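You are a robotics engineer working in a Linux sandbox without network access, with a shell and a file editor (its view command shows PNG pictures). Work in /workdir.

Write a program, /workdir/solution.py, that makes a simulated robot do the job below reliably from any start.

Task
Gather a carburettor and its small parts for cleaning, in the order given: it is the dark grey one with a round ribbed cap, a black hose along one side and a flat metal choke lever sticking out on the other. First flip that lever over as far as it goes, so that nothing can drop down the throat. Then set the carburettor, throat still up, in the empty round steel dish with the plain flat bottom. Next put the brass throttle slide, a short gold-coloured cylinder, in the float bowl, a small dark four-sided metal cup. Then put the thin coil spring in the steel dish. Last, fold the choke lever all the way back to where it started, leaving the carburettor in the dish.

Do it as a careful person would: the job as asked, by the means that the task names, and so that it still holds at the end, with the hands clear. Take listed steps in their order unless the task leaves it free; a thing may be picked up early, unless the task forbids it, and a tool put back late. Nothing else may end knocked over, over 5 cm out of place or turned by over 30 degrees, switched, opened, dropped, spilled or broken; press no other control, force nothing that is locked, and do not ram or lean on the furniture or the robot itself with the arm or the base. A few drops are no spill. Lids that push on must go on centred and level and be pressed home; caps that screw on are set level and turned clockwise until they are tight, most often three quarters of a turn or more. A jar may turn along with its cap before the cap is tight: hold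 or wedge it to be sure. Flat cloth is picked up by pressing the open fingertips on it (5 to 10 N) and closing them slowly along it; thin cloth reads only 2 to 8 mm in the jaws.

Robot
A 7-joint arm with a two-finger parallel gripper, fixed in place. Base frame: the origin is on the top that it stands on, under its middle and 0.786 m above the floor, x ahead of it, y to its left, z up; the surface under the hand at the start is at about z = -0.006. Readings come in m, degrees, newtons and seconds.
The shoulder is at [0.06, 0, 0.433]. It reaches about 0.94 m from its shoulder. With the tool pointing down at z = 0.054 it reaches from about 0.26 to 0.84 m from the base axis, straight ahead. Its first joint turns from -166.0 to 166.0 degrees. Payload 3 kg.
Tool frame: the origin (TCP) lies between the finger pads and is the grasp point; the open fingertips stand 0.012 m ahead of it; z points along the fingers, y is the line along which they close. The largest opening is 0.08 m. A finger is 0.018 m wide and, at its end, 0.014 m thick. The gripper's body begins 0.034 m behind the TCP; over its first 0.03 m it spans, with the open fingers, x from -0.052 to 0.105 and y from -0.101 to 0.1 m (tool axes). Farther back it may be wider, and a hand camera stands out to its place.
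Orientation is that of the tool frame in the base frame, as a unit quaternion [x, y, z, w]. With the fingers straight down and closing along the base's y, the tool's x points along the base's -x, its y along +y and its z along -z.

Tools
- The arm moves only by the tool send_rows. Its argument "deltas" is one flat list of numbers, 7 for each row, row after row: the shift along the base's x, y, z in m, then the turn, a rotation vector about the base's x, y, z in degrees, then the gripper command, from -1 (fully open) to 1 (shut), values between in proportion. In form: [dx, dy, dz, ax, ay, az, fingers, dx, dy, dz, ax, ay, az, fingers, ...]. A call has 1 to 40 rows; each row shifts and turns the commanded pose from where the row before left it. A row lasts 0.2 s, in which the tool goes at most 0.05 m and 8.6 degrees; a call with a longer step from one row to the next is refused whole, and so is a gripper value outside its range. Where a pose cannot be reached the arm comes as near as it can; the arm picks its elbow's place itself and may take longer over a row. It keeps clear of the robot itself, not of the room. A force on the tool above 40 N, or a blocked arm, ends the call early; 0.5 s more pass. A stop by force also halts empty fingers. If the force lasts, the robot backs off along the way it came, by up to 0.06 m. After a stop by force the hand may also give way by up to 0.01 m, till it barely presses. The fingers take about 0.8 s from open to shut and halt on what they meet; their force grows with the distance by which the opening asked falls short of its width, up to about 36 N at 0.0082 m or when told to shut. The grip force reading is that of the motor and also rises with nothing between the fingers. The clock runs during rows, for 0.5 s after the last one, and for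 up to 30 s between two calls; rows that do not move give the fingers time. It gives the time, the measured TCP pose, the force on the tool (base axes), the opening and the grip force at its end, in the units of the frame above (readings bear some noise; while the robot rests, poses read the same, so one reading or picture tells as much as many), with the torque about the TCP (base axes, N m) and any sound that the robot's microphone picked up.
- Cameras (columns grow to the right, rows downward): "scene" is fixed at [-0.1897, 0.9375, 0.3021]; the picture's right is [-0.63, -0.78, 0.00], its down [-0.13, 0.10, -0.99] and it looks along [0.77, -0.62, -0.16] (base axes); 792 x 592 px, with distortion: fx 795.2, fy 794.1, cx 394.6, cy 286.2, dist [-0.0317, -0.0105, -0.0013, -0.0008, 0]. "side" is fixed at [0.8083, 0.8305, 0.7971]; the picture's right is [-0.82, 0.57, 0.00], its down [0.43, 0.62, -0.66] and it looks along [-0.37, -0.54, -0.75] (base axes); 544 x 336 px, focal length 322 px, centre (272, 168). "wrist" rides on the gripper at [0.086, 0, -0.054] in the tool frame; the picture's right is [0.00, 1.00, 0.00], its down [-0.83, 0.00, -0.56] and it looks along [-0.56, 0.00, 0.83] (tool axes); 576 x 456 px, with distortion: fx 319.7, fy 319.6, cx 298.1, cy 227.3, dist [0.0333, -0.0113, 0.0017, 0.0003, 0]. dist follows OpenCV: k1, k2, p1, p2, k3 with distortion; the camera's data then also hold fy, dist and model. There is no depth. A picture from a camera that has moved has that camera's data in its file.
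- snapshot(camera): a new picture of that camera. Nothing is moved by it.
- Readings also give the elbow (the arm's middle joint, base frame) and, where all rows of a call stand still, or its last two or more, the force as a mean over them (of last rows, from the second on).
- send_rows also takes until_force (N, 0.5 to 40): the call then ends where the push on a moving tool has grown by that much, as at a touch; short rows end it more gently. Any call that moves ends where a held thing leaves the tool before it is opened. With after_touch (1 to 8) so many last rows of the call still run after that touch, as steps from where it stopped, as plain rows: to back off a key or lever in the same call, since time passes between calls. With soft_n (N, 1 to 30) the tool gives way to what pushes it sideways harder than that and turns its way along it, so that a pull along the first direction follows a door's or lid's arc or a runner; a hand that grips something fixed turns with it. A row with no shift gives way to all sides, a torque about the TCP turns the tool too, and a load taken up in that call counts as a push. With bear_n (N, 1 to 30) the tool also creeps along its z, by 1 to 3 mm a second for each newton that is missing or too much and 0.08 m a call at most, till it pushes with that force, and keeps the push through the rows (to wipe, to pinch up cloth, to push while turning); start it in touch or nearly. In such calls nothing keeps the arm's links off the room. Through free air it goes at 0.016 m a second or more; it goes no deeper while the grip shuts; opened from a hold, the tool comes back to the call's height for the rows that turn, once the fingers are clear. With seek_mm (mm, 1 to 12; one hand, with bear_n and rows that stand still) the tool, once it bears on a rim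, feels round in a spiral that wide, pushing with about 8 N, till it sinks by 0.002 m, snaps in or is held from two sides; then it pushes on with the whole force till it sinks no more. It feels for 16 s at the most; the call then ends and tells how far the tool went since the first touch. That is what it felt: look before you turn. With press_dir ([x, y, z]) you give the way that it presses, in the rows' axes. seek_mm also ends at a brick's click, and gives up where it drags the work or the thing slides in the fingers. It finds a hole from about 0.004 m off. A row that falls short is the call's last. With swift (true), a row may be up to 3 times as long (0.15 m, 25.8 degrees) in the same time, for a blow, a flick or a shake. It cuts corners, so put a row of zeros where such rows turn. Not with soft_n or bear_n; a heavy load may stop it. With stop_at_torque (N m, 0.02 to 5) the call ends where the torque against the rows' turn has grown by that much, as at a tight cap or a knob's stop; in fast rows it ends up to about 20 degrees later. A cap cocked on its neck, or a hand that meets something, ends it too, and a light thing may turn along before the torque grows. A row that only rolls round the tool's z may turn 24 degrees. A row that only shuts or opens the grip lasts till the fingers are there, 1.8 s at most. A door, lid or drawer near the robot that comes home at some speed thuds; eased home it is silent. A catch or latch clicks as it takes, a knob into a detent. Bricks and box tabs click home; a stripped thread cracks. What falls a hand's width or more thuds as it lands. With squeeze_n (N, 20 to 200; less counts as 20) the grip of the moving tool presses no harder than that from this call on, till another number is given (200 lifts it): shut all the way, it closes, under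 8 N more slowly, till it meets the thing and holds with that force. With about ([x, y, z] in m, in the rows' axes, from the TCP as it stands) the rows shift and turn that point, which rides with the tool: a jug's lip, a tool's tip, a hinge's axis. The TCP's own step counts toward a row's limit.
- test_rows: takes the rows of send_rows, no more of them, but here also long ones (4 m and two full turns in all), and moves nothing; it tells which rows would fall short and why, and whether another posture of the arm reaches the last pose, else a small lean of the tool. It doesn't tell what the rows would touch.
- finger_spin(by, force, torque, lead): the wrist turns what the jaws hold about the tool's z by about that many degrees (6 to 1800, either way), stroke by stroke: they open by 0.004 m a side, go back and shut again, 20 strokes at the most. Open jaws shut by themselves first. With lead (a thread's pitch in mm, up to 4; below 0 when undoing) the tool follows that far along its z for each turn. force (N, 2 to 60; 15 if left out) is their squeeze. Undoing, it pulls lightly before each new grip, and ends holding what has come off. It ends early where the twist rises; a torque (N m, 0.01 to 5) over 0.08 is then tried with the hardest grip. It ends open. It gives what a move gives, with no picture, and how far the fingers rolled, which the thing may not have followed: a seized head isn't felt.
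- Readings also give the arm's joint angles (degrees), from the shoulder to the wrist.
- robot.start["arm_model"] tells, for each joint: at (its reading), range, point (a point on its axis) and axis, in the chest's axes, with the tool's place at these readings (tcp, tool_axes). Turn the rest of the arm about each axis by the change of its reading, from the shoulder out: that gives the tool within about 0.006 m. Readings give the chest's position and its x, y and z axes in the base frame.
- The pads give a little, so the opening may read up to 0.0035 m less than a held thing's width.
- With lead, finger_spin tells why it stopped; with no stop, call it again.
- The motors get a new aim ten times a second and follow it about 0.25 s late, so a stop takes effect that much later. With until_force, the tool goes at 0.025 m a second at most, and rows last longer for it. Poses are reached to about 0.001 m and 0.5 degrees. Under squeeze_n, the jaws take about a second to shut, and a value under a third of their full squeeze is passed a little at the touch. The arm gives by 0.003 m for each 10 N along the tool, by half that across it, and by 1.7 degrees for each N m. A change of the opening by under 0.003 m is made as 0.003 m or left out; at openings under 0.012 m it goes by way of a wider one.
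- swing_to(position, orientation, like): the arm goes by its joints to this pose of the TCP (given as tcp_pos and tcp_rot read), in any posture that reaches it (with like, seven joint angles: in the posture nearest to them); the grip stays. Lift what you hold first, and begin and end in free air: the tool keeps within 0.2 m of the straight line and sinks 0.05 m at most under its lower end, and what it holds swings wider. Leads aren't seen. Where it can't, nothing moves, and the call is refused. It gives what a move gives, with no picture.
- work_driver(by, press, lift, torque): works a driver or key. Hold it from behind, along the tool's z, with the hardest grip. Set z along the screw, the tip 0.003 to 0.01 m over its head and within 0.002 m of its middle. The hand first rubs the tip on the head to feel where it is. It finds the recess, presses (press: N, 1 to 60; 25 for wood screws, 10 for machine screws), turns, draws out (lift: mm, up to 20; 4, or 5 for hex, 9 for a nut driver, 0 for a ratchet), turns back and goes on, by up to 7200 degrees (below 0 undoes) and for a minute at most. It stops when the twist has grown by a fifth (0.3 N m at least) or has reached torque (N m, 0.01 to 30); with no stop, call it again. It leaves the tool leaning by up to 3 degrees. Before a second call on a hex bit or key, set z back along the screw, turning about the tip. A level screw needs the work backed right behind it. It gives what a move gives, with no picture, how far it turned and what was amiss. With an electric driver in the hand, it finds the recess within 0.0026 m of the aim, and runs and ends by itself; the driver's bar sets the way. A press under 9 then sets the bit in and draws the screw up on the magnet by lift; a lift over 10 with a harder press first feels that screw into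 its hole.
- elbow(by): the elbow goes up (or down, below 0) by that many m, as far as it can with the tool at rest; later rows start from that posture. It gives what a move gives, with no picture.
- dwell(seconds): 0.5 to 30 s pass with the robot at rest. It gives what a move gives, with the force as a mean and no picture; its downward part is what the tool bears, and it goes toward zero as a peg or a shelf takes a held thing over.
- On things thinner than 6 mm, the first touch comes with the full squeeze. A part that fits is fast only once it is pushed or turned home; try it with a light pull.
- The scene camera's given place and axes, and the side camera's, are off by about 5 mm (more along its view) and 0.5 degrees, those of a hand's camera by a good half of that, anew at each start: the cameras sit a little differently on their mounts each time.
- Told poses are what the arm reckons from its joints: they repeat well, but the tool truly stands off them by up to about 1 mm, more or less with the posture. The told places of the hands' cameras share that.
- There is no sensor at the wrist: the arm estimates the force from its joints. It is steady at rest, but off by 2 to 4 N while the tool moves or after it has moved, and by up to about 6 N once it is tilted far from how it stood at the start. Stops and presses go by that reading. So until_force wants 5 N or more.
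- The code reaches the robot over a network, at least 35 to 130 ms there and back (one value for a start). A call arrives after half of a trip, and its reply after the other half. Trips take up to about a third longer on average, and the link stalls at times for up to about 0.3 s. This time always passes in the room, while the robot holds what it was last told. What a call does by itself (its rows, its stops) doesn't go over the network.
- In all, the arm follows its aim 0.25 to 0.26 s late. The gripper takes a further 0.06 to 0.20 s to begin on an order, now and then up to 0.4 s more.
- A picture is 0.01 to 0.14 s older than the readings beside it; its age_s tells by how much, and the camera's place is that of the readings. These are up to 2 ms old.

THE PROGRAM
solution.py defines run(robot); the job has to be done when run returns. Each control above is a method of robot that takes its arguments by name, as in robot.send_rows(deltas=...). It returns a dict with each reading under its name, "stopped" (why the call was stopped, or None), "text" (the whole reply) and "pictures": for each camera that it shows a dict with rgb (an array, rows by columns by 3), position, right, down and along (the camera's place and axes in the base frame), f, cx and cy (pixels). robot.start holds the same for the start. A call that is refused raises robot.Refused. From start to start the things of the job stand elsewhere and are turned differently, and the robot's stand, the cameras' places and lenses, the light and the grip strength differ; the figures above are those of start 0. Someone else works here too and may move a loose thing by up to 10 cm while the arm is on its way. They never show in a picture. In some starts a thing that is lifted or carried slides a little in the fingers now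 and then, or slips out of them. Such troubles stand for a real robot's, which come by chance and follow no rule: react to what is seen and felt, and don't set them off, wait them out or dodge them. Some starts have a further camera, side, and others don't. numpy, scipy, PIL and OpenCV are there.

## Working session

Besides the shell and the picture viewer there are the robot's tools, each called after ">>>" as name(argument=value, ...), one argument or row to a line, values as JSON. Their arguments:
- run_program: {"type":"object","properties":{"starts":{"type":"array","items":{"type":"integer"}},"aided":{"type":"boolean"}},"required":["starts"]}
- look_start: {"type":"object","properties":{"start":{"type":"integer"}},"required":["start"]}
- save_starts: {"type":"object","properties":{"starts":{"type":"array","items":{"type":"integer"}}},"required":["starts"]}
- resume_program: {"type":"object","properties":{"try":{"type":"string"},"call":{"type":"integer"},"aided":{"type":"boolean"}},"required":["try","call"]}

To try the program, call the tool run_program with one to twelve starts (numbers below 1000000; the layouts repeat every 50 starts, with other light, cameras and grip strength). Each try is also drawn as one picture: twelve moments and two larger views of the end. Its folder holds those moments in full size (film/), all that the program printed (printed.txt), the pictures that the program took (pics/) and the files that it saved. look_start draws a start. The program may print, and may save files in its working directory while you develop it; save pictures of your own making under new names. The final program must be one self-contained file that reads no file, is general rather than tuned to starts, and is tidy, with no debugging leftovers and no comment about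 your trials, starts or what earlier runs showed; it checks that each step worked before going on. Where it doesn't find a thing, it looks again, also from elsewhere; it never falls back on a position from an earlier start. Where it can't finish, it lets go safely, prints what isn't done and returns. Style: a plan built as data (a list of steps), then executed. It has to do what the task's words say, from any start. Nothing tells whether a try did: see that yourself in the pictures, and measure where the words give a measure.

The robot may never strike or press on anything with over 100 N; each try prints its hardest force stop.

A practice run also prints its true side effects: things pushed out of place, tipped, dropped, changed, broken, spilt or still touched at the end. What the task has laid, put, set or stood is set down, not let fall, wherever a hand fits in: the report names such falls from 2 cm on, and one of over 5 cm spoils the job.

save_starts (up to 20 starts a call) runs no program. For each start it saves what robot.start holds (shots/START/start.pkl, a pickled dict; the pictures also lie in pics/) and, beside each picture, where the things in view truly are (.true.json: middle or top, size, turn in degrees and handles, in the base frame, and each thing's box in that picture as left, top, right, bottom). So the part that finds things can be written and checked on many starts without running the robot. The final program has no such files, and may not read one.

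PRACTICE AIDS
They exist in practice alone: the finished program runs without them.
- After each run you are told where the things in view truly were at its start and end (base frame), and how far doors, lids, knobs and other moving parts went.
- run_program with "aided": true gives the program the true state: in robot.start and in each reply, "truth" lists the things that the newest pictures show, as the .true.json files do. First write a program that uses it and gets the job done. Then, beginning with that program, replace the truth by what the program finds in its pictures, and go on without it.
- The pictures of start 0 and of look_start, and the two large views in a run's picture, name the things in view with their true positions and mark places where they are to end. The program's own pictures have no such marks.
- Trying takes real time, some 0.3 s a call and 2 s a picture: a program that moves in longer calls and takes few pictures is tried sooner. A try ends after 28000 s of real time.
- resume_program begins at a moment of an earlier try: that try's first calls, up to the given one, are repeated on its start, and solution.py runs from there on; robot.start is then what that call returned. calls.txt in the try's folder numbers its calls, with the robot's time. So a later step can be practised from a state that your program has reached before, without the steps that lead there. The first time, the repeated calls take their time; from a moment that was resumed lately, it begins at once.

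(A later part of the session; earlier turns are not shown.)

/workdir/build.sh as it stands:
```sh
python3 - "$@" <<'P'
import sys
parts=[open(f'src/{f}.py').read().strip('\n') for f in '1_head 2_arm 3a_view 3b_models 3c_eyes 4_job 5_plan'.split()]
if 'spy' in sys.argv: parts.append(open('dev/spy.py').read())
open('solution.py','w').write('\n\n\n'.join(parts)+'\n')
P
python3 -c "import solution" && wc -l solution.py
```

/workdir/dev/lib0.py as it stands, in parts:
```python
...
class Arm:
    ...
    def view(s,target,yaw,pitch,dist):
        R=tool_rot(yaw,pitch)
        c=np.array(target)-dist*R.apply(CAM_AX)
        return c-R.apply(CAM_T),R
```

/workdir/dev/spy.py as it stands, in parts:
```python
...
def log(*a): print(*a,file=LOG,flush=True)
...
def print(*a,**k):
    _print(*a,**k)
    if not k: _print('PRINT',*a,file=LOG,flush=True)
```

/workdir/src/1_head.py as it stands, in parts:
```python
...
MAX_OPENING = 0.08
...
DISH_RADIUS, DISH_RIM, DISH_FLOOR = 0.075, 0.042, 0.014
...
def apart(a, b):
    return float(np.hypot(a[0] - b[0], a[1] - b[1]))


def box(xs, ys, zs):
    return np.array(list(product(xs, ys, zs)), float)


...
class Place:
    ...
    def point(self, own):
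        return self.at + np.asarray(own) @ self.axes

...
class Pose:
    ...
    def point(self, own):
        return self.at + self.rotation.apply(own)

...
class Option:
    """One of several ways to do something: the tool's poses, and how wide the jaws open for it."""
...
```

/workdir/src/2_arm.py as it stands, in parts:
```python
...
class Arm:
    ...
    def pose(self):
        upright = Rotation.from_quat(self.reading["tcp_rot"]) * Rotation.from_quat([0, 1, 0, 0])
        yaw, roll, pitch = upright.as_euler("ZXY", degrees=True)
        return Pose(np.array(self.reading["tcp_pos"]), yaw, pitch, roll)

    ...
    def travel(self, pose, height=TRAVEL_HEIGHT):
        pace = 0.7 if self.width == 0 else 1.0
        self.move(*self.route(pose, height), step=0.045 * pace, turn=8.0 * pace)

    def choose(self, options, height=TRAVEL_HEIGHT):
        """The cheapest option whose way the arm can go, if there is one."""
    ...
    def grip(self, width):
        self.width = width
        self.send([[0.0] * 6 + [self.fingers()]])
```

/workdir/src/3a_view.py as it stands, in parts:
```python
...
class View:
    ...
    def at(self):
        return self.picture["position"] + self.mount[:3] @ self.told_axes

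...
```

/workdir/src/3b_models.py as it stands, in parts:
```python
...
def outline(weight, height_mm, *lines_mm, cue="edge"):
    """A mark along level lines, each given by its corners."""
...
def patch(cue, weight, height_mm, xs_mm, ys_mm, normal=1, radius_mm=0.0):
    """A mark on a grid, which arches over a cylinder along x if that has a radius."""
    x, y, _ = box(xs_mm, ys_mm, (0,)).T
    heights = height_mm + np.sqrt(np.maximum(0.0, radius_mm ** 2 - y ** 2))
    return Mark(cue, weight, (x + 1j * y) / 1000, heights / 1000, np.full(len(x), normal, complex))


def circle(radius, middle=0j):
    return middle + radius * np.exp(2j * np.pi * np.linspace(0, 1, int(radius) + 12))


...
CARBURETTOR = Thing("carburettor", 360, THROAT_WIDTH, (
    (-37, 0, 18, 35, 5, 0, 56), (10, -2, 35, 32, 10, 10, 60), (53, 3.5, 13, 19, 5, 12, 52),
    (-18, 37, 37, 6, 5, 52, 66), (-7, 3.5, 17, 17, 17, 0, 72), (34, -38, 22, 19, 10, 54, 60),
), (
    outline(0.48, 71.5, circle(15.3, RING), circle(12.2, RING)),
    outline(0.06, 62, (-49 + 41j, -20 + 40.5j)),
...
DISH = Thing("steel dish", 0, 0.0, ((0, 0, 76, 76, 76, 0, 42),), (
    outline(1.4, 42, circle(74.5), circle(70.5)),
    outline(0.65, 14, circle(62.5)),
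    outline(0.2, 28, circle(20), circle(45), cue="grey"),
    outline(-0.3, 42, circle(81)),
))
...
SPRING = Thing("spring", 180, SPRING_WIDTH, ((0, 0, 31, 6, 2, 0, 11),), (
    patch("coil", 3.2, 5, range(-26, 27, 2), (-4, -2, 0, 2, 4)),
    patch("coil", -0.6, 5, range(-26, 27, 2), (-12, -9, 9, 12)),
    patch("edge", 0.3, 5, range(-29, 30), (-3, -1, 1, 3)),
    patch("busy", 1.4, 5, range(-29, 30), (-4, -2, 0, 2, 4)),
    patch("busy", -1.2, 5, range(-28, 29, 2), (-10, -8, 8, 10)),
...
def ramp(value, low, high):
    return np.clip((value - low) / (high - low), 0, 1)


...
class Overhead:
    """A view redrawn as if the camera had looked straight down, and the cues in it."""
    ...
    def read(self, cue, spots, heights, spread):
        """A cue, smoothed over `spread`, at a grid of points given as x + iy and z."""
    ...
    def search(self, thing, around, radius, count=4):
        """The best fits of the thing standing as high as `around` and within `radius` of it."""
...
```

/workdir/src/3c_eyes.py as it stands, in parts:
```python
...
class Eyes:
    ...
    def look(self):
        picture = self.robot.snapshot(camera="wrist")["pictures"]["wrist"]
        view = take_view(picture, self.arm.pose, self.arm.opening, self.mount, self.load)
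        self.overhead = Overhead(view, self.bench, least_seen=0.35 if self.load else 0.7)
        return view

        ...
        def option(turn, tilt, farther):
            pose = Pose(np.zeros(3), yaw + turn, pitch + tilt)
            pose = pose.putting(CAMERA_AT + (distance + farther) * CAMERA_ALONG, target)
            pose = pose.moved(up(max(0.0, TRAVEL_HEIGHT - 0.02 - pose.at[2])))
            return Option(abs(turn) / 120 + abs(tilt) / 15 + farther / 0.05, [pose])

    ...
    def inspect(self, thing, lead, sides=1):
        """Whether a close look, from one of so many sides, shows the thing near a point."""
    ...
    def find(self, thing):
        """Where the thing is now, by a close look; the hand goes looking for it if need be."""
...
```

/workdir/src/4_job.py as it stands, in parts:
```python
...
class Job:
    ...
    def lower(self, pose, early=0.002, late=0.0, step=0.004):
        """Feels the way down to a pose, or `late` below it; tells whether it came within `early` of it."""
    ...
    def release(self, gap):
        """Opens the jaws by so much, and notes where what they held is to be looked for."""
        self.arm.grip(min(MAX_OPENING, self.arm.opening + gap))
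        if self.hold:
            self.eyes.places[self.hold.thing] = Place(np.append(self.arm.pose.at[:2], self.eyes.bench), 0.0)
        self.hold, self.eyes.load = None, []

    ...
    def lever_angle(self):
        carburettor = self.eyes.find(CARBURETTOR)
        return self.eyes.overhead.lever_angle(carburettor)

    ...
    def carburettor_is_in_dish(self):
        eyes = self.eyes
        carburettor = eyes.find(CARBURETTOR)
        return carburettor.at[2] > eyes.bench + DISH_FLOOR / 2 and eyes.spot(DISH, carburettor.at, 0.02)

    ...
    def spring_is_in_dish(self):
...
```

```bash
cd /workdir && cat > dev/ed.py <<'E'
def edit(f,*pairs):
    p=f'/workdir/src/{f}.py'; s=open(p).read()
    for a,b in zip(pairs[::2],pairs[1::2]):
        assert s.count(a)==1,(f,s.count(a),a); s=s.replace(a,b)
    open(p,'w').write(s)
E
python3 - <<'E'
import sys; sys.path.insert(0,'dev')
from ed import edit
edit('1_head',"""BENCH_GUESS =""","""WORK_RADIUS = 0.63               # about the carburettor; farther out there may be walls and furniture
WORK_BEARING = 110               # to either side; farther round is the robot's own stand
BENCH_GUESS =""","DISH_RADIUS, DISH_RIM, DISH_FLOOR = 0.075, 0.042, 0.014","DISH_RIM, DISH_FLOOR = 0.042, 0.014")
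edit('3b_models',"outline(0.48, 71.5","outline(0.58, 71.5","outline(0.06, 62","outline(0.12, 62","outline(0.12, 58.5","outline(0.17, 58.5",
"outline(0.18, 56.5","outline(0.3, 56.5","outline(0.1, 59.5","outline(0.15, 59.5","outline(0.28, 54.5","outline(0.37, 54.5","outline(0.16, 50","outline(0.23, 50",
'patch("edge", 0.15, 30','patch("edge", 0.28, 30','''    patch("grey", 0.2, 45, range(-44, 57, 10), range(-15, 22, 9)),
''','',"outline(1.4, 42","outline(2.0, 42",'''    outline(0.2, 28, circle(20), circle(45), cue="grey"),
''','',"outline(-0.3, 42","outline(-0.4, 42",'''                "grey": ramp(abs(red - blue), 0.45, 0.2),
''','',
"outline(0.8, 24","outline(1.0, 24","outline(0.55, 24","outline(0.85, 24","outline(0.5, 24","outline(0.55, 24","outline(0.3, 24","outline(0.2, 24","outline(-0.5, 20","outline(-0.9, 20",
'"edge", 0.95, 8.5','"edge", 1.2, 8.5','"edge", -0.25, 8.5','"edge", -0.45, 8.5','"edge", 0.22, 8.5','"edge", 0.28, 8.5','"brass", 0.38','"brass", 0.33','"gleam", 0.42','"gleam", 0.28',"outline(-0.32, 8.5","outline(-0.34, 8.5","outline(-0.5, 4,","outline(-0.9, 4,",
'"coil", 3.2','"coil", 5.2','"coil", -0.6','"coil", -0.75','"edge", 0.3, 5','"edge", 0.35, 5','"busy", 1.4','"busy", 1.5','"busy", -1.2','"busy", -1.8','"busy", -0.3','"busy", -0.4')
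edit('3c_eyes',"""class Eyes:""","""HAND_BULK = box((-0.06, 0.1), (-0.1, 0.1), (-0.05, -0.28))


class Eyes:""","""        self.places = {}
""","""        self.middle = arm.pose.at    # of the work: under the hand, until the carburettor is found
        self.places = {}
""","""        middle = np.append(self.find(CARBURETTOR).at[:2], self.bench)
        bearing = self.arm.bearing(middle)
""","""        self.middle = np.append(self.find(CARBURETTOR).at[:2], self.bench)
        bearing = self.arm.bearing(self.middle)
""","self.face(middle, distance","self.face(self.middle, distance","[self.look()], middle)","[self.look()], self.middle)",
'''    def face(self''','''    def has_room(self, pose):
        farthest = max(apart(corner, self.middle) for corner in pose.point(HAND_BULK))
        return farthest < WORK_RADIUS and abs(self.arm.bearing(pose.at)) < WORK_BEARING

    def go_to_look(self, options):
        """Takes the open hand to the best of some viewpoints; tells whether there was one."""
        best = self.arm.choose(option for option in options if self.has_room(option.way[0]))
        if best:
            self.arm.width = MAX_OPENING
            self.arm.travel(best.way[0])
        return best is not None

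    def face(self''',"""        best = self.arm.choose(option(*view) for view in views)
        if best:
            self.arm.width = MAX_OPENING
            self.arm.travel(best.way[0])
        return best is not None
""","""        return self.go_to_look(option(*view) for view in views)
""","""        arm = self.arm
        middle, extent = (self.places[CARBURETTOR].at, 0.46) if CARBURETTOR in self.places else (arm.pose.at, 0.27)
        if CARBURETTOR not in self.places:
""","""        arm, middle, extent = self.arm, self.middle, 0.46
        if CARBURETTOR not in self.places:
            extent = 0.2
""","""                hints.extend(Overhead(view, self.bench).search(thing, middle, 1.2 * (view.at[2] - self.bench)))
""","""                fits = Overhead(view, self.bench).search(thing, middle, 1.2 * (view.at[2] - self.bench))
                hints.extend(fit for fit in fits if apart(fit.place.at, self.middle) < WORK_RADIUS)
""","hint.score > 0.95","hint.score > 0.85","""                if self.arm.choose([Option(0, [pose])]):
                    self.arm.width = MAX_OPENING
                    self.arm.travel(pose)
""","""                if self.go_to_look([Option(0, [pose])]):
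""","hints[:25] if hint.score > 0.6","hints[:15] if hint.score > 0.55")
edit('4_job',"""        self.hold = None

""","""        self.hold = None
        self.spring_let_go = False

""","""        arm = self.arm
        if self.hold and arm.opening > 0.003:
""","""        arm = self.arm
        if self.hold:
            arm.grip(0)
        if self.hold and arm.opening > 0.003:
""","        return self.lever_angle() < 3\n","        return self.lever_angle() < 3 and self.carburettor_is_in_dish()\n",
"self.lower(down, late=0.005, step=0.002)","self.lower(down, late=DISH_FLOOR + 0.005, step=0.002)",
"early=0.005, late=0.006, step=0.002","early=0.005, late=0.006, step=0.0013",
"""        eyes.find(SPRING)
""","""        self.spring_let_go = False
        eyes.find(SPRING)
""","""        self.release(0.006)
""","""        self.release(0.006)
        self.spring_let_go = True
""",'''    def spring_is_in_dish(self):
''','''    def spring_is_in_dish(self):
        """Whether the spring is seen in the dish, or was let go in it and has rolled under the carburettor."""
''',"""enough=0.65):
                    return True
        return False""","""enough=0.8):
                    return True
        return self.spring_let_go and not eyes.inspect(SPRING, eyes.places[DISH].at, sides=3)""","enough=0.85","enough=0.8")
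E
python3 dev/fit.py spring,slide,bowl 2>&1 | grep -A1 "^s\|^b" | grep -v "^--"; sh build.sh spy
```

```text
spring ['coil', 'coil', 'edge', 'busy', 'busy', 'busy']
  w [ 5.2  -0.75  0.35  1.5  -1.8  -0.4 ] aimed [1.3  1.52 2.88] | near [0.68 1.03 2.34] | far [0.53 0.92 1.87] | goal [0.71 0.89 1.28] | negnear [0.94 0.82 0.62] | negfar [0.8  0.73 0.62]
slide ['edge', 'edge', 'edge', 'brass', 'gleam', 'gleam', 'busy']
  w [ 1.2  -0.45  0.28  0.33  0.28 -0.34 -0.9 ] aimed [1.33 1.44 1.72] | near [0.95 1.26 1.67] | far [0.62 0.98 1.51] | goal [1.23 1.24 1.5 ] | negnear [0.97 0.82 0.66] | negfar [0.91 0.74 0.66]
bowl ['edge', 'edge', 'edge', 'dark', 'busy']
  w [ 1.    0.55  0.85  0.2  -0.9 ] aimed [1.38 1.45 1.67] | near [1.24 1.38 1.61] | far [1.09 1.22 1.47] | negnear [0.75 0.65 0.56] | negfar [0.71 0.64 0.56]
1216 solution.py
```

```bash
cd /workdir && python3 - <<'E'
import sys; sys.path.insert(0,'dev')
from ed import edit
edit('3b_models','"edge", 1.2, 8.5','"edge", 1.17, 8.5','"edge", -0.45, 8.5','"edge", -0.4, 8.5','"brass", 0.33','"brass", 0.31','"gleam", 0.28','"gleam", 0.23',"outline(-0.9, 4,","outline(-0.95, 4,",'"busy", -1.8','"busy", -1.95','"busy", -0.4','"busy", -0.35')
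edit('4_job',"""        return self.spring_let_go and not eyes.inspect(SPRING, eyes.places[DISH].at, sides=3)""",
"""        if eyes.inspect(SPRING, eyes.places[DISH].at, sides=3):
            return apart(eyes.places[SPRING].at, eyes.places[DISH].at) < 0.065
        return self.spring_let_go""")
E
sh build.sh spy
```

```text
1218 solution.py
```

>>> run_program(
  starts=[14,15,26,27,28,29,30,31,32,33],
)

```text
start 14: the program ran to its end; ended at 204 s after 153 calls; force stops 0; side effects: none; picture: runs/014_start14/film.png
truly, at the start (base frame, m): choke lever middle [0.336, 0.353, 0.052], turned to 0.0 degrees (shut 0.0, open 50.0); lever-choke carburettor middle [0.314, 0.387, 0.031], turned 91.0 degrees; steel parts dish middle [0.403, 0.086, 0.016], turned 109.0 degrees; brass throttle slide middle [0.298, 0.746, 0.003], turned 76.0 degrees; large float bowl middle [0.461, 0.532, 0.007], turned -148.0 degrees; throttle spring middle [0.107, 0.66, 0.0], turned -76.0 degrees; wire brush middle [0.234, -0.014, 0.015], turned 94.0 degrees; ribbed carburettor cap middle [0.37, 0.39, 0.027], turned 91.0 degrees; idle screw middle [0.345, 0.418, 0.035], turned to 0.0 degrees (shut 0.0, open 720.0)
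truly, at the end (base frame, m): choke lever middle [0.426, 0.066, 0.066], turned to 0.0 degrees (shut 0.0, open 50.0); lever-choke carburettor middle [0.403, 0.1, 0.045], turned 93.0 degrees; steel parts dish middle [0.402, 0.086, 0.016], turned 108.0 degrees; brass throttle slide middle [0.46, 0.534, 0.007], turned 32.0 degrees; large float bowl middle [0.461, 0.532, 0.007], turned -149.0 degrees; throttle spring middle [0.41, 0.042, 0.014], turned 12.0 degrees; choke plate middle [0.396, 0.103, 0.066], turned to 0.0 degrees (shut 0.0, open 85.0); idle screw middle [0.433, 0.131, 0.049], turned to 0.0 degrees (shut 0.0, open 720.0); slide in the throat middle [0.406, 0.103, 0.041], slid to 0.0 (shut 0.0, open 0.001); ribbed carburettor cap middle [0.459, 0.104, 0.041], turned 93.0 degrees; wire brush middle [0.234, -0.014, 0.015], turned 94.0 degrees; small cleaning brush middle [0.17, -0.055, 0.003], turned 99.0 degrees
truly, parts that move: choke lever turns from 0 (shut) to 50 (open) degrees: 0 at the start, 0 to 50 on the way, 0 at the end; idle screw turns from 0 (shut) to 720 (open) degrees: 0 at the start, 0 to 0 on the way, 0 at the end; choke plate turns from 0 (shut) to 85 (open) degrees: 0 at the start, 0 to 85 on the way, 0 at the end; slide in the throat slides from 0 (shut) to 1 (open) mm: 0 at the start, 0 to 0 on the way, 0 at the end; throttle drum turns from 0 (shut) to 75 (open) degrees: -0 at the start, -0 to -0 on the way, -0 at the end
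All steps are done.

start 15: the program ran to its end; ended at 176 s after 146 calls; force stops 0; side effects: none; picture: runs/014_start15/film.png
truly, at the start (base frame, m): choke lever middle [0.464, 0.372, 0.051], turned to 0.0 degrees (shut 0.0, open 50.0); lever-choke carburettor middle [0.456, 0.332, 0.03], turned -134.0 degrees; steel parts dish middle [0.525, 0.512, 0.015], turned -151.0 degrees; brass throttle slide middle [0.651, 0.275, 0.003], turned 30.0 degrees; large float bowl middle [0.245, 0.273, 0.006], turned 125.0 degrees; throttle spring middle [0.561, -0.167, 0.0], turned 61.0 degrees; ribbed carburettor cap middle [0.414, 0.369, 0.026], turned -134.0 degrees; idle screw middle [0.413, 0.332, 0.034], turned to 0.0 degrees (shut 0.0, open 720.0)
truly, at the end (base frame, m): choke lever middle [0.522, 0.543, 0.065], turned to 0.0 degrees (shut 0.0, open 50.0); lever-choke carburettor middle [0.515, 0.503, 0.044], turned -132.0 degrees; steel parts dish middle [0.525, 0.512, 0.015], turned -151.0 degrees; brass throttle slide middle [0.246, 0.274, 0.006], turned 125.0 degrees; large float bowl middle [0.245, 0.273, 0.006], turned 125.0 degrees; throttle spring middle [0.548, 0.55, 0.013], turned 151.0 degrees; choke plate middle [0.518, 0.496, 0.065], turned to 0.0 degrees (shut 0.0, open 85.0); idle screw middle [0.472, 0.501, 0.048], turned to 0.0 degrees (shut 0.0, open 720.0); slide in the throat middle [0.511, 0.503, 0.04], slid to 0.0 (shut 0.0, open 0.001); ribbed carburettor cap middle [0.472, 0.539, 0.04], turned -132.0 degrees; wire brush middle [0.794, 0.562, 0.014], turned -131.0 degrees; paper offcut middle [0.603, 0.129, 0.018], its own corners [[0.609, 0.189, 0.01], [0.566, 0.099, -0.006], [0.591, 0.091, 0.014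], [0.649, 0.14, 0.052]], 100% lying open; white wrapping paper middle [0.725, 0.182, 0.014], its own corners [[0.723, 0.278, -0.006], [0.62, 0.201, 0.001], [0.703, 0.09, 0.036], [0.833, 0.184, 0.001]], 100% lying open; clutch pulley middle [0.666, 0.12, 0.016], turned -134.0 degrees
truly, parts that move: choke lever turns from 0 (shut) to 50 (open) degrees: 0 at the start, 0 to 50 on the way, 0 at the end; idle screw turns from 0 (shut) to 720 (open) degrees: 0 at the start, 0 to 0 on the way, 0 at the end; choke plate turns from 0 (shut) to 85 (open) degrees: 0 at the start, 0 to 85 on the way, 0 at the end; slide in the throat slides from 0 (shut) to 1 (open) mm: 0 at the start, 0 to 0 on the way, 0 at the end
All steps are done.

start 26: the program ran to its end; ended at 164 s after 143 calls; force stops 0; side effects: none; picture: runs/014_start26/film.png
truly, at the start (base frame, m): choke lever middle [0.496, 0.343, 0.052], turned to 0.0 degrees (shut 0.0, open 50.0); lever-choke carburettor middle [0.482, 0.304, 0.031], turned -142.0 degrees; steel parts dish middle [0.597, 0.499, 0.016], turned -117.0 degrees; brass throttle slide middle [0.432, -0.048, 0.003], turned 50.0 degrees; large float bowl middle [0.294, 0.201, 0.007], turned 39.0 degrees; throttle spring middle [0.357, -0.002, 0.0], turned 66.0 degrees; choke plate middle [0.483, 0.297, 0.052], turned to 0.0 degrees (shut 0.0, open 85.0); idle screw middle [0.439, 0.31, 0.035], turned to 0.0 degrees (shut 0.0, open 720.0); slide in the throat middle [0.478, 0.305, 0.027], slid to 0.0 (shut 0.0, open 0.001); ribbed carburettor cap middle [0.446, 0.347, 0.027], turned -142.0 degrees; paper offcut middle [0.6, 0.083, 0.019], its own corners [[0.614, 0.142, 0.011], [0.559, 0.059, -0.005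], [0.583, 0.047, 0.015], [0.647, 0.088, 0.052]], 100% lying open; clutch pulley middle [0.661, 0.066, 0.016], turned -142.0 degrees; white wrapping paper middle [0.728, 0.119, 0.015], its own corners [[0.739, 0.214, -0.005], [0.627, 0.152, 0.001], [0.694, 0.031, 0.036], [0.835, 0.106, 0.001]], 100% lying open
truly, at the end (base frame, m): choke lever middle [0.578, 0.523, 0.066], turned to 0.0 degrees (shut 0.0, open 50.0); lever-choke carburettor middle [0.596, 0.487, 0.045], turned -96.0 degrees; steel parts dish middle [0.597, 0.499, 0.016], turned -119.0 degrees; brass throttle slide middle [0.292, 0.203, 0.006], turned 39.0 degrees; large float bowl middle [0.295, 0.199, 0.007], turned 39.0 degrees; throttle spring middle [0.593, 0.545, 0.014], turned -174.0 degrees; choke plate middle [0.602, 0.482, 0.066], turned to 0.0 degrees (shut 0.0, open 85.0); idle screw middle [0.561, 0.46, 0.049], turned to 0.0 degrees (shut 0.0, open 720.0); slide in the throat middle [0.592, 0.484, 0.041], slid to 0.0 (shut 0.0, open 0.001); ribbed carburettor cap middle [0.54, 0.491, 0.041], turned -96.0 degrees; wire brush middle [0.849, 0.486, 0.015], turned -139.0 degrees; small cleaning brush middle [0.921, 0.46, 0.003], turned -134.0 degrees; white wrapping paper middle [0.728, 0.119, 0.015], its own corners [[0.739, 0.214, -0.005], [0.627, 0.152, 0.001], [0.694, 0.031, 0.036], [0.835, 0.106, 0.001]], 100% lying open; paper offcut middle [0.6, 0.083, 0.019], its own corners [[0.614, 0.142, 0.011], [0.559, 0.059, -0.005], [0.583, 0.047, 0.015], [0.647, 0.088, 0.052]], 100% lying open
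truly, parts that move: choke lever turns from 0 (shut) to 50 (open) degrees: 0 at the start, 0 to 50 on the way, 0 at the end; choke plate turns from 0 (shut) to 85 (open) degrees: 0 at the start, 0 to 85 on the way, 0 at the end; idle screw turns from 0 (shut) to 720 (open) degrees: 0 at the start, 0 to 0 on the way, 0 at the end; slide in the throat slides from 0 (shut) to 1 (open) mm: 0 at the start, 0 to 0 on the way, 0 at the end
All steps are done.

start 27: the program ran to its end; ended at 143 s after 125 calls; force stops 0; side effects: none; picture: runs/014_start27/film.png
truly, at the start (base frame, m): choke lever middle [0.358, 0.316, 0.049], turned to 0.0 degrees (shut 0.0, open 50.0); lever-choke carburettor middle [0.338, 0.351, 0.028], turned 88.0 degrees; steel parts dish middle [0.46, 0.185, 0.013], turned -60.0 degrees; brass throttle slide middle [0.241, 0.659, 0.0], turned 60.0 degrees; large float bowl middle [0.393, 0.46, 0.004], turned -76.0 degrees; throttle spring middle [0.277, 0.581, -0.003], turned 97.0 degrees; choke plate middle [0.332, 0.356, 0.049], turned to 0.0 degrees (shut 0.0, open 85.0); slide in the throat middle [0.341, 0.354, 0.024], slid to 0.0 (shut 0.0, open 0.001); idle screw middle [0.371, 0.38, 0.032], turned to 0.0 degrees (shut 0.0, open 720.0); ribbed carburettor cap middle [0.394, 0.351, 0.024], turned 88.0 degrees; paper offcut middle [0.094, 0.406, 0.016], its own corners [[0.129, 0.357, 0.008], [0.102, 0.453, -0.008], [0.078, 0.442, 0.012], [0.066, 0.367, 0.049]], 100% lying open; clutch pulley middle [0.041, 0.37, 0.013], turned 88.0 degrees; white wrapping paper middle [0.037, 0.285, 0.012], its own corners [[0.102, 0.215, -0.008], [0.129, 0.341, -0.001], [-0.007, 0.368, 0.033], [-0.042, 0.212, -0.002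]], 100% lying open
truly, at the end (base frame, m): choke lever middle [0.482, 0.163, 0.063], turned to 0.0 degrees (shut 0.0, open 50.0); lever-choke carburettor middle [0.46, 0.198, 0.042], turned 90.0 degrees; steel parts dish middle [0.459, 0.185, 0.013], turned -60.0 degrees; brass throttle slide middle [0.394, 0.461, 0.004], turned 104.0 degrees; large float bowl middle [0.393, 0.46, 0.004], turned -76.0 degrees; throttle spring middle [0.462, 0.143, 0.011], turned 16.0 degrees; choke plate middle [0.454, 0.202, 0.063], turned to 0.0 degrees (shut 0.0, open 85.0); idle screw middle [0.492, 0.228, 0.046], turned to 0.0 degrees (shut 0.0, open 720.0); slide in the throat middle [0.464, 0.201, 0.038], slid to -0.0 (shut 0.0, open 0.001); ribbed carburettor cap middle [0.516, 0.199, 0.038], turned 90.0 degrees; wire brush middle [0.238, -0.045, 0.012], turned 91.0 degrees; paper offcut middle [0.094, 0.406, 0.016], its own corners [[0.129, 0.357, 0.008], [0.102, 0.453, -0.008], [0.078, 0.442, 0.012], [0.066, 0.367, 0.049]], 100% lying open; small cleaning brush middle [0.171, -0.083, 0.0], turned 96.0 degrees
truly, parts that move: choke lever turns from 0 (shut) to 50 (open) degrees: 0 at the start, 0 to 50 on the way, 0 at the end; choke plate turns from 0 (shut) to 85 (open) degrees: 0 at the start, 0 to 85 on the way, 0 at the end; slide in the throat slides from 0 (shut) to 1 (open) mm: 0 at the start, 0 to 0 on the way, -0 at the end; idle screw turns from 0 (shut) to 720 (open) degrees: 0 at the start, 0 to 0 on the way, 0 at the end
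All steps are done.

start 28: the program ran to its end; ended at 152 s after 132 calls; force stops 0; side effects: none; picture: runs/014_start28/film.png
truly, at the start (base frame, m): choke lever middle [0.527, 0.301, 0.052], turned to 0.0 degrees (shut 0.0, open 50.0); lever-choke carburettor middle [0.514, 0.262, 0.031], turned -141.0 degrees; steel parts dish middle [0.592, 0.508, 0.016], turned 164.0 degrees; brass throttle slide middle [0.369, 0.324, 0.003], turned 11.0 degrees; large float bowl middle [0.268, 0.2, 0.007], turned -98.0 degrees; throttle spring middle [0.371, 0.062, 0.0], turned -46.0 degrees; choke plate middle [0.515, 0.255, 0.052], turned to 0.0 degrees (shut 0.0, open 85.0); idle screw middle [0.471, 0.268, 0.035], turned to 0.0 degrees (shut 0.0, open 720.0); ribbed carburettor cap middle [0.477, 0.304, 0.027], turned -141.0 degrees; paper offcut middle [0.636, 0.043, 0.019], its own corners [[0.649, 0.103, 0.011], [0.595, 0.018, -0.005], [0.619, 0.007, 0.015], [0.683, 0.049, 0.052]], 100% lying open; clutch pulley middle [0.697, 0.027, 0.017], turned -141.0 degrees; white wrapping paper middle [0.763, 0.081, 0.015], its own corners [[0.772, 0.177, -0.005], [0.661, 0.113, 0.002], [0.731, -0.007, 0.036], [0.871, 0.071, 0.001]], 100% lying open
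truly, at the end (base frame, m): choke lever middle [0.573, 0.532, 0.066], turned to 0.0 degrees (shut 0.0, open 50.0); lever-choke carburettor middle [0.592, 0.496, 0.045], turned -93.0 degrees; steel parts dish middle [0.592, 0.508, 0.016], turned 164.0 degrees; brass throttle slide middle [0.27, 0.201, 0.007], turned 81.0 degrees; large float bowl middle [0.268, 0.2, 0.007], turned -98.0 degrees; throttle spring middle [0.589, 0.548, 0.014], turned 174.0 degrees; choke plate middle [0.598, 0.492, 0.066], turned to 0.0 degrees (shut 0.0, open 85.0); idle screw middle [0.559, 0.468, 0.049], turned to 0.0 degrees (shut 0.0, open 720.0); slide in the throat middle [0.589, 0.493, 0.041], slid to 0.0 (shut 0.0, open 0.001); ribbed carburettor cap middle [0.536, 0.497, 0.041], turned -93.0 degrees; wire brush middle [0.877, 0.45, 0.015], turned -138.0 degrees; small cleaning brush middle [0.95, 0.426, 0.003], turned -133.0 degrees
truly, parts that move: choke lever turns from 0 (shut) to 50 (open) degrees: 0 at the start, 0 to 50 on the way, 0 at the end; choke plate turns from 0 (shut) to 85 (open) degrees: 0 at the start, 0 to 85 on the way, 0 at the end; idle screw turns from 0 (shut) to 720 (open) degrees: 0 at the start, 0 to 0 on the way, 0 at the end; slide in the throat slides from 0 (shut) to 1 (open) mm: 0 at the start, 0 to 0 on the way, 0 at the end
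All steps are done.

start 29: the program ran to its end; ended at 146 s after 122 calls; force stops 0; side effects: none; picture: runs/014_start29/film.png
truly, at the start (base frame, m): choke lever middle [0.436, 0.399, 0.048], turned to 0.0 degrees (shut 0.0, open 50.0); lever-choke carburettor middle [0.427, 0.359, 0.027], turned -134.0 degrees; steel parts dish middle [0.559, 0.451, 0.012], turned -61.0 degrees; brass throttle slide middle [0.443, 0.257, -0.001], turned 38.0 degrees; large float bowl middle [0.302, 0.447, 0.003], turned 137.0 degrees; throttle spring middle [0.309, 0.15, -0.004], turned -125.0 degrees; paper offcut middle [0.571, 0.155, 0.015], its own corners [[0.578, 0.215, 0.007], [0.534, 0.125, -0.009], [0.559, 0.117, 0.011], [0.618, 0.165, 0.048]], 100% lying open; clutch pulley middle [0.635, 0.145, 0.012], turned -134.0 degrees; choke plate middle [0.429, 0.352, 0.048], turned to 0.0 degrees (shut 0.0, open 85.0); white wrapping paper middle [0.694, 0.206, 0.011], its own corners [[0.693, 0.302, -0.009], [0.589, 0.226, -0.003], [0.671, 0.115, 0.032], [0.802, 0.207, -0.003]], 100% lying open; idle screw middle [0.384, 0.36, 0.031], turned to 0.0 degrees (shut 0.0, open 720.0); ribbed carburettor cap middle [0.386, 0.397, 0.023], turned -134.0 degrees; variator ramp plate middle [0.788, 0.105, -0.002], turned -126.0 degrees; steel pulley bush middle [0.802, 0.045, 0.011], turned -134.0 degrees
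truly, at the end (base frame, m): choke lever middle [0.558, 0.481, 0.062], turned to 0.0 degrees (shut 0.0, open 50.0); lever-choke carburettor middle [0.55, 0.441, 0.041], turned -133.0 degrees; steel parts dish middle [0.56, 0.45, 0.012], turned -63.0 degrees; brass throttle slide middle [0.302, 0.449, 0.002], turned 137.0 degrees; large float bowl middle [0.302, 0.447, 0.003], turned 137.0 degrees; throttle spring middle [0.589, 0.489, 0.01], turned -37.0 degrees; choke plate middle [0.552, 0.434, 0.062], turned to 0.0 degrees (shut 0.0, open 85.0); idle screw middle [0.507, 0.441, 0.045], turned to 0.0 degrees (shut 0.0, open 720.0); slide in the throat middle [0.546, 0.441, 0.037], slid to 0.0 (shut 0.0, open 0.001); ribbed carburettor cap middle [0.508, 0.478, 0.037], turned -133.0 degrees; wire brush middle [0.768, 0.586, 0.011], turned -131.0 degrees; white wrapping paper middle [0.694, 0.206, 0.011], its own corners [[0.693, 0.302, -0.009], [0.589, 0.226, -0.003], [0.671, 0.115, 0.032], [0.802, 0.207, -0.003]], 100% lying open; paper offcut middle [0.571, 0.155, 0.015], its own corners [[0.578, 0.215, 0.007], [0.534, 0.125, -0.009], [0.559, 0.117, 0.011], [0.618, 0.165, 0.048]], 100% lying open; clutch pulley middle [0.635, 0.145, 0.012], turned -134.0 degrees; small cleaning brush middle [0.842, 0.569, -0.001], turned -126.0 degrees; variator ramp plate middle [0.788, 0.105, -0.002], turned -126.0 degrees
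truly, parts that move: choke lever turns from 0 (shut) to 50 (open) degrees: 0 at the start, 0 to 50 on the way, 0 at the end; choke plate turns from 0 (shut) to 85 (open) degrees: 0 at the start, 0 to 85 on the way, 0 at the end; idle screw turns from 0 (shut) to 720 (open) degrees: 0 at the start, 0 to 0 on the way, 0 at the end; slide in the throat slides from 0 (shut) to 1 (open) mm: 0 at the start, 0 to 0 on the way, 0 at the end
All steps are done.

start 30: the program ran to its end; ended at 179 s after 143 calls; force stops 0; side effects: none; picture: runs/014_start30/film.png
truly, at the start (base frame, m): choke lever middle [0.355, 0.305, 0.057], turned to 0.0 degrees (shut 0.0, open 50.0); lever-choke carburettor middle [0.334, 0.339, 0.036], turned 90.0 degrees; steel parts dish middle [0.403, -0.028, 0.021], turned 99.0 degrees; brass throttle slide middle [0.284, 0.511, 0.008], turned 55.0 degrees; large float bowl middle [0.526, 0.414, 0.012], turned -149.0 degrees; throttle spring middle [0.397, 0.574, 0.005], turned 161.0 degrees; choke plate middle [0.328, 0.343, 0.057], turned to 0.0 degrees (shut 0.0, open 85.0); idle screw middle [0.366, 0.369, 0.04], turned to 0.0 degrees (shut 0.0, open 720.0); slide in the throat middle [0.337, 0.342, 0.032], slid to 0.0 (shut 0.0, open 0.001); ribbed carburettor cap middle [0.39, 0.341, 0.032], turned 90.0 degrees; paper offcut middle [0.088, 0.386, 0.023], its own corners [[0.125, 0.338, 0.016], [0.095, 0.434, 0.0], [0.071, 0.422, 0.019], [0.062, 0.346, 0.057]], 100% lying open; clutch pulley middle [0.036, 0.349, 0.021], turned 90.0 degrees; white wrapping paper middle [0.036, 0.264, 0.02], its own corners [[0.103, 0.196, 0.0], [0.125, 0.322, 0.006], [-0.011, 0.346, 0.041], [-0.041, 0.188, 0.006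]], 100% lying open
truly, at the end (base frame, m): choke lever middle [0.426, -0.047, 0.071], turned to 0.0 degrees (shut 0.0, open 50.0); lever-choke carburettor middle [0.403, -0.014, 0.05], turned 93.0 degrees; steel parts dish middle [0.403, -0.027, 0.021], turned 97.0 degrees; brass throttle slide middle [0.527, 0.414, 0.011], turned 31.0 degrees; large float bowl middle [0.526, 0.414, 0.012], turned -149.0 degrees; throttle spring middle [0.406, -0.072, 0.019], turned -164.0 degrees; choke plate middle [0.396, -0.01, 0.071], turned to 0.0 degrees (shut 0.0, open 85.0); idle screw middle [0.433, 0.018, 0.054], turned to 0.0 degrees (shut 0.0, open 720.0); slide in the throat middle [0.406, -0.011, 0.046], slid to 0.0 (shut 0.0, open 0.001); ribbed carburettor cap middle [0.459, -0.009, 0.046], turned 93.0 degrees; wire brush middle [0.246, -0.06, 0.02], turned 93.0 degrees; small cleaning brush middle [0.181, -0.1, 0.008], turned 98.0 degrees
truly, parts that move: choke lever turns from 0 (shut) to 50 (open) degrees: 0 at the start, 0 to 50 on the way, 0 at the end; choke plate turns from 0 (shut) to 85 (open) degrees: 0 at the start, 0 to 85 on the way, 0 at the end; idle screw turns from 0 (shut) to 720 (open) degrees: 0 at the start, 0 to 0 on the way, 0 at the end; slide in the throat slides from 0 (shut) to 1 (open) mm: 0 at the start, 0 to 0 on the way, 0 at the end
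All steps are done.

start 31: the program ran to its end; ended at 172 s after 134 calls; force stops 0; side effects: none; picture: runs/014_start31/film.png
truly, at the start (base frame, m): choke lever middle [0.407, 0.306, 0.047], turned to 0.0 degrees (shut 0.0, open 50.0); lever-choke carburettor middle [0.397, 0.267, 0.026], turned -136.0 degrees; steel parts dish middle [0.485, 0.511, 0.011], turned -2.0 degrees; brass throttle slide middle [0.516, 0.245, -0.001], turned 71.0 degrees; large float bowl middle [0.336, 0.367, 0.002], turned -147.0 degrees; throttle spring middle [0.342, 0.096, -0.004], turned -36.0 degrees; paper offcut middle [0.534, 0.058, 0.014], its own corners [[0.543, 0.118, 0.006], [0.496, 0.029, -0.01], [0.52, 0.021, 0.01], [0.581, 0.067, 0.047]], 100% lying open; clutch pulley middle [0.597, 0.047, 0.012], turned -136.0 degrees; white wrapping paper middle [0.659, 0.106, 0.01], its own corners [[0.66, 0.201, -0.01], [0.554, 0.129, -0.003], [0.633, 0.015, 0.031], [0.767, 0.103, -0.004]], 100% lying open; variator ramp plate middle [0.749, 0.001, -0.003], turned -128.0 degrees; idle screw middle [0.353, 0.269, 0.03], turned to 0.0 degrees (shut 0.0, open 720.0); steel pulley bush middle [0.761, -0.059, 0.01], turned -136.0 degrees; ribbed carburettor cap middle [0.356, 0.306, 0.022], turned -136.0 degrees; black roller weight middle [0.808, 0.004, -0.003], turned -56.0 degrees; clear plastic wrapper middle [0.851, -0.038, 0.009], its own corners [[0.86, 0.043, -0.004], [0.778, -0.038, -0.01], [0.884, -0.133, -0.002], [0.924, -0.042, 0.015]], 100% lying open; variator pulley middle [0.812, -0.117, 0.004], turned -124.0 degrees
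truly, at the end (base frame, m): choke lever middle [0.486, 0.542, 0.061], turned to 0.0 degrees (shut 0.0, open 50.0); lever-choke carburettor middle [0.477, 0.502, 0.04], turned -135.0 degrees; steel parts dish middle [0.485, 0.511, 0.011], turned -3.0 degrees; brass throttle slide middle [0.337, 0.366, 0.002], turned 34.0 degrees; large float bowl middle [0.336, 0.367, 0.002], turned -147.0 degrees; throttle spring middle [0.511, 0.553, 0.009], turned 149.0 degrees; choke plate middle [0.479, 0.495, 0.061], turned to 0.0 degrees (shut 0.0, open 85.0); idle screw middle [0.433, 0.503, 0.044], turned to 0.0 degrees (shut 0.0, open 720.0); slide in the throat middle [0.472, 0.502, 0.036], slid to 0.0 (shut 0.0, open 0.001); ribbed carburettor cap middle [0.435, 0.54, 0.036], turned -135.0 degrees; wire brush middle [0.744, 0.482, 0.01], turned -133.0 degrees; small cleaning brush middle [0.818, 0.463, -0.001], turned -128.0 degrees
truly, parts that move: choke lever turns from 0 (shut) to 50 (open) degrees: 0 at the start, 0 to 50 on the way, 0 at the end; idle screw turns from 0 (shut) to 720 (open) degrees: 0 at the start, 0 to 0 on the way, 0 at the end; choke plate turns from 0 (shut) to 85 (open) degrees: 0 at the start, 0 to 85 on the way, 0 at the end; slide in the throat slides from 0 (shut) to 1 (open) mm: 0 at the start, 0 to 0 on the way, 0 at the end
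All steps are done.

start 32: the program ran to its end; ended at 176 s after 138 calls; force stops 0; side effects: none; picture: runs/014_start32/film.png
truly, at the start (base frame, m): choke lever middle [0.282, 0.394, 0.05], turned to 0.0 degrees (shut 0.0, open 50.0); lever-choke carburettor middle [0.256, 0.426, 0.028], turned 97.0 degrees; steel parts dish middle [0.477, 0.06, 0.013], turned -162.0 degrees; brass throttle slide middle [0.283, 0.642, 0.001], turned 90.0 degrees; large float bowl middle [0.368, 0.627, 0.004], turned -156.0 degrees; throttle spring middle [0.232, 0.804, -0.002], turned 11.0 degrees; paper offcut middle [0.007, 0.441, 0.016], its own corners [[0.05, 0.398, 0.009], [0.007, 0.489, -0.008], [-0.015, 0.474, 0.012], [-0.014, 0.398, 0.05]], 100% lying open; clutch pulley middle [-0.04, 0.398, 0.014], turned 97.0 degrees; white wrapping paper middle [-0.03, 0.313, 0.012], its own corners [[0.046, 0.254, -0.008], [0.052, 0.382, -0.001], [-0.087, 0.388, 0.034], [-0.096, 0.228, -0.001]], 100% lying open; choke plate middle [0.25, 0.429, 0.049], turned to 0.0 degrees (shut 0.0, open 85.0); variator ramp plate middle [-0.167, 0.303, -0.001], turned 105.0 degrees; idle screw middle [0.284, 0.46, 0.032], turned to 0.0 degrees (shut 0.0, open 720.0); steel pulley bush middle [-0.223, 0.33, 0.012], turned 97.0 degrees; black roller weight middle [-0.2, 0.254, -0.001], turned 177.0 degrees; ribbed carburettor cap middle [0.312, 0.435, 0.024], turned 97.0 degrees; clear plastic wrapper middle [-0.26, 0.244, 0.011], its own corners [[-0.2, 0.189, -0.002], [-0.217, 0.303, -0.007], [-0.356, 0.276, 0.0], [-0.307, 0.189, 0.017]], 100% lying open
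truly, at the end (base frame, m): choke lever middle [0.503, 0.043, 0.064], turned to 0.0 degrees (shut 0.0, open 50.0); lever-choke carburettor middle [0.476, 0.074, 0.042], turned 99.0 degrees; steel parts dish middle [0.477, 0.06, 0.013], turned -162.0 degrees; brass throttle slide middle [0.368, 0.627, 0.004], turned 23.0 degrees; large float bowl middle [0.368, 0.627, 0.004], turned -156.0 degrees; throttle spring middle [0.483, 0.011, 0.011], turned -173.0 degrees; choke plate middle [0.469, 0.077, 0.063], turned to 0.0 degrees (shut 0.0, open 85.0); idle screw middle [0.502, 0.108, 0.046], turned to 0.0 degrees (shut 0.0, open 720.0); slide in the throat middle [0.479, 0.077, 0.038], slid to 0.0 (shut 0.0, open 0.001); ribbed carburettor cap middle [0.531, 0.084, 0.038], turned 99.0 degrees; wire brush middle [0.221, 0.019, 0.012], turned 100.0 degrees; small cleaning brush middle [0.161, -0.029, 0.001], turned 105.0 degrees
truly, parts that move: choke lever turns from 0 (shut) to 50 (open) degrees: 0 at the start, 0 to 50 on the way, 0 at the end; choke plate turns from 0 (shut) to 85 (open) degrees: 0 at the start, 0 to 85 on the way, 0 at the end; idle screw turns from 0 (shut) to 720 (open) degrees: 0 at the start, 0 to 0 on the way, 0 at the end; slide in the throat slides from 0 (shut) to 1 (open) mm: 0 at the start, 0 to 0 on the way, 0 at the end
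All steps are done.

start 33: the program ran to its end; ended at 155 s after 137 calls; force stops 0; side effects: none; picture: runs/014_start33/film.png
truly, at the start (base frame, m): choke lever middle [0.352, 0.379, 0.056], turned to 0.0 degrees (shut 0.0, open 50.0); lever-choke carburettor middle [0.347, 0.338, 0.035], turned -128.0 degrees; steel parts dish middle [0.391, 0.551, 0.02], turned 139.0 degrees; brass throttle slide middle [0.355, 0.141, 0.008], turned 55.0 degrees; large float bowl middle [0.158, 0.326, 0.011], turned 89.0 degrees; throttle spring middle [0.51, -0.134, 0.005], turned 77.0 degrees; choke plate middle [0.35, 0.331, 0.056], turned to 0.0 degrees (shut 0.0, open 85.0); idle screw middle [0.304, 0.334, 0.039], turned to 0.0 degrees (shut 0.0, open 720.0); ribbed carburettor cap middle [0.302, 0.371, 0.031], turned -128.0 degrees; slide in the throat middle [0.343, 0.338, 0.031], slid to 0.0 (shut 0.0, open 0.001); paper offcut middle [0.513, 0.15, 0.023], its own corners [[0.513, 0.211, 0.015], [0.479, 0.117, -0.001], [0.504, 0.111, 0.019], [0.558, 0.166, 0.056]], 100% lying open
truly, at the end (base frame, m): choke lever middle [0.389, 0.581, 0.07], turned to 0.0 degrees (shut 0.0, open 50.0); lever-choke carburettor middle [0.384, 0.541, 0.049], turned -128.0 degrees; steel parts dish middle [0.392, 0.55, 0.02], turned 138.0 degrees; brass throttle slide middle [0.159, 0.327, 0.011], turned 89.0 degrees; large float bowl middle [0.158, 0.326, 0.011], turned 89.0 degrees; throttle spring middle [0.412, 0.594, 0.018], turned 155.0 degrees; choke plate middle [0.387, 0.534, 0.07], turned to 0.0 degrees (shut 0.0, open 85.0); idle screw middle [0.341, 0.537, 0.053], turned to 0.0 degrees (shut 0.0, open 720.0); slide in the throat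 middle [0.379, 0.541, 0.045], slid to 0.0 (shut 0.0, open 0.001); ribbed carburettor cap middle [0.339, 0.574, 0.045], turned -128.0 degrees; wire brush middle [0.662, 0.6, 0.019], turned -125.0 degrees; paper offcut middle [0.513, 0.15, 0.023], its own corners [[0.513, 0.211, 0.015], [0.479, 0.117, -0.001], [0.504, 0.111, 0.019], [0.558, 0.166, 0.056]], 100% lying open; white wrapping paper middle [0.63, 0.215, 0.019], its own corners [[0.618, 0.31, -0.001], [0.523, 0.224, 0.006], [0.616, 0.122, 0.04], [0.737, 0.227, 0.005]], 100% lying open
truly, parts that move: choke lever turns from 0 (shut) to 50 (open) degrees: 0 at the start, 0 to 50 on the way, 0 at the end; choke plate turns from 0 (shut) to 85 (open) degrees: 0 at the start, 0 to 85 on the way, 0 at the end; idle screw turns from 0 (shut) to 720 (open) degrees: 0 at the start, 0 to 0 on the way, 0 at the end; slide in the throat slides from 0 (shut) to 1 (open) mm: 0 at the start, 0 to 0 on the way, 0 at the end
All steps are done.
```

```bash
cd /workdir && cat > dev/digest.py <<'E'
import sys,glob,re,numpy as np
for pat in sys.argv[1:]:
  for f in sorted(glob.glob(f'runs/{pat}_start*/log.txt'),key=lambda s:int(re.search(r'start(\d+)',s)[1])):
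    L=open(f).read().split('\n'); out=[]; mins={}; step=''; tag=''; surv=0; last={}; fresh=False
    for i,l in enumerate(L):
        if l.startswith('STEP'): step=l[5:20]; tag='old'
        if l.startswith('  pic'): tag=l.split()[-1]; n=l.split()[1]; surv+=tag=='survey'
        m=re.match(r'\s+see (.*) z(-?\d+) ([\d.-]+) \[(.*)\] \S+ ?(?:err ([\d.]+))?',l)
        if m:
            nm,z,s,p,e=m[1].split()[-1],int(m[2]),float(m[3]),np.array(m[4].split(),float),float(m[5] or 0)
            if not (tag.endswith(nm) or (z and nm!='carburettor')): continue
            if nm=='carburettor':
                if z==0: prev=(s,e,z,p); continue
                if abs(s-prev[0])<0.08 and 'find' not in step: out.append(f'level close {s} {prev[0]} p{n}')
                s,e,z,p=max(prev,(s,e,z,p))
            if e>3.5 and 'find' not in step and s>1: out.append(f'{nm}{z or ""} {s} err {e} p{n} {tag}')
            k=nm[:6]+('_in' if z else '')
            if s<1 and not z: out.append(f'unseen {nm} {s} p{n}'); continue
            mins[k]=min(mins.get(k,9),s)
            if k in last and np.linalg.norm(last[k]-p)>0.012: out.append(f'JUMP {nm} {np.linalg.norm(last[k]-p):.3f} p{n} {tag}')
            last[k]=p
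        if 'MOVED' in l: out.append(l.strip()[:110])
        if 'SLID' in l and not re.search(r' n1 ',L[i-1]): out.append(f'{step}:'+l.strip())
        if 'PRINT' in l and 'All steps' not in l or 'FAULT' in l: out.append(l)
        if 'its limit' in l or 'blocked' in l or 'heard' in l or 'thud' in l: out.append(f'{step}:'+l[:150])
        m=re.match(r'\s+lever (\S+) (\S+)',l)
        if m and min(abs(float(m[1])),abs(float(m[1])-50))>2.4: out.append(l.strip())
    print(re.search(r'start(\d+)',f)[1],'surv',surv,' '.join(f'{k} {v}' for k,v in mins.items()))
    for o in out[:14]: print('     ',o[:170])
E
python3 dev/digest.py 014
```

```text
14 surv 11 carbur 1.49 dish 1.36 carbur_in 1.44 bowl 1.68 slide 1.74 slide_in 1.44 spring 3.41 spring_in 1.11
15 surv 9 carbur 1.59 dish 1.31 carbur_in 1.45 bowl 1.6 slide 1.27 slide_in 1.21 spring 3.1 spring_in 1.57
      level close 1.45 1.43 p33
26 surv 8 carbur 1.59 dish 1.25 carbur_in 1.48 bowl 1.47 slide 1.49 slide_in 1.38 spring 2.34 spring_in 1.28
27 surv 2 carbur 1.53 dish 1.37 carbur_in 1.42 bowl 1.47 slide 1.61 slide_in 1.19 spring 2.78 spring_in 1.19
28 surv 4 carbur 1.6 dish 1.26 carbur_in 1.5 bowl 1.62 slide 1.15 slide_in 1.29 spring 2.46 spring_in 0.97
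      lever 52.5 None
29 surv 1 carbur 1.51 dish 1.34 carbur_in 1.48 bowl 1.48 slide 1.14 slide_in 1.18 spring 2.77 spring_in 1.64
30 surv 8 carbur 1.5 dish 1.44 carbur_in 1.48 bowl 1.49 slide 1.6 slide_in 1.28 spring 2.49 spring_in 1.24
31 surv 3 carbur 1.59 dish 1.4 carbur_in 1.49 bowl 1.43 slide 1.32 slide_in 1.47 spring 2.79 spring_in 1.4
      unseen carburettor 0.74 p3
      unseen carburettor 0.72 p4
32 surv 6 carbur 1.54 dish 1.53 carbur_in 1.54 bowl 1.65 slide 1.64 slide_in 1.31 spring 2.28 spring_in 1.32
33 surv 6 carbur 1.59 dish 1.29 carbur_in 1.5 bowl 1.58 slide 1.53 slide_in 1.14 spring 2.94 spring_in 1.41
```

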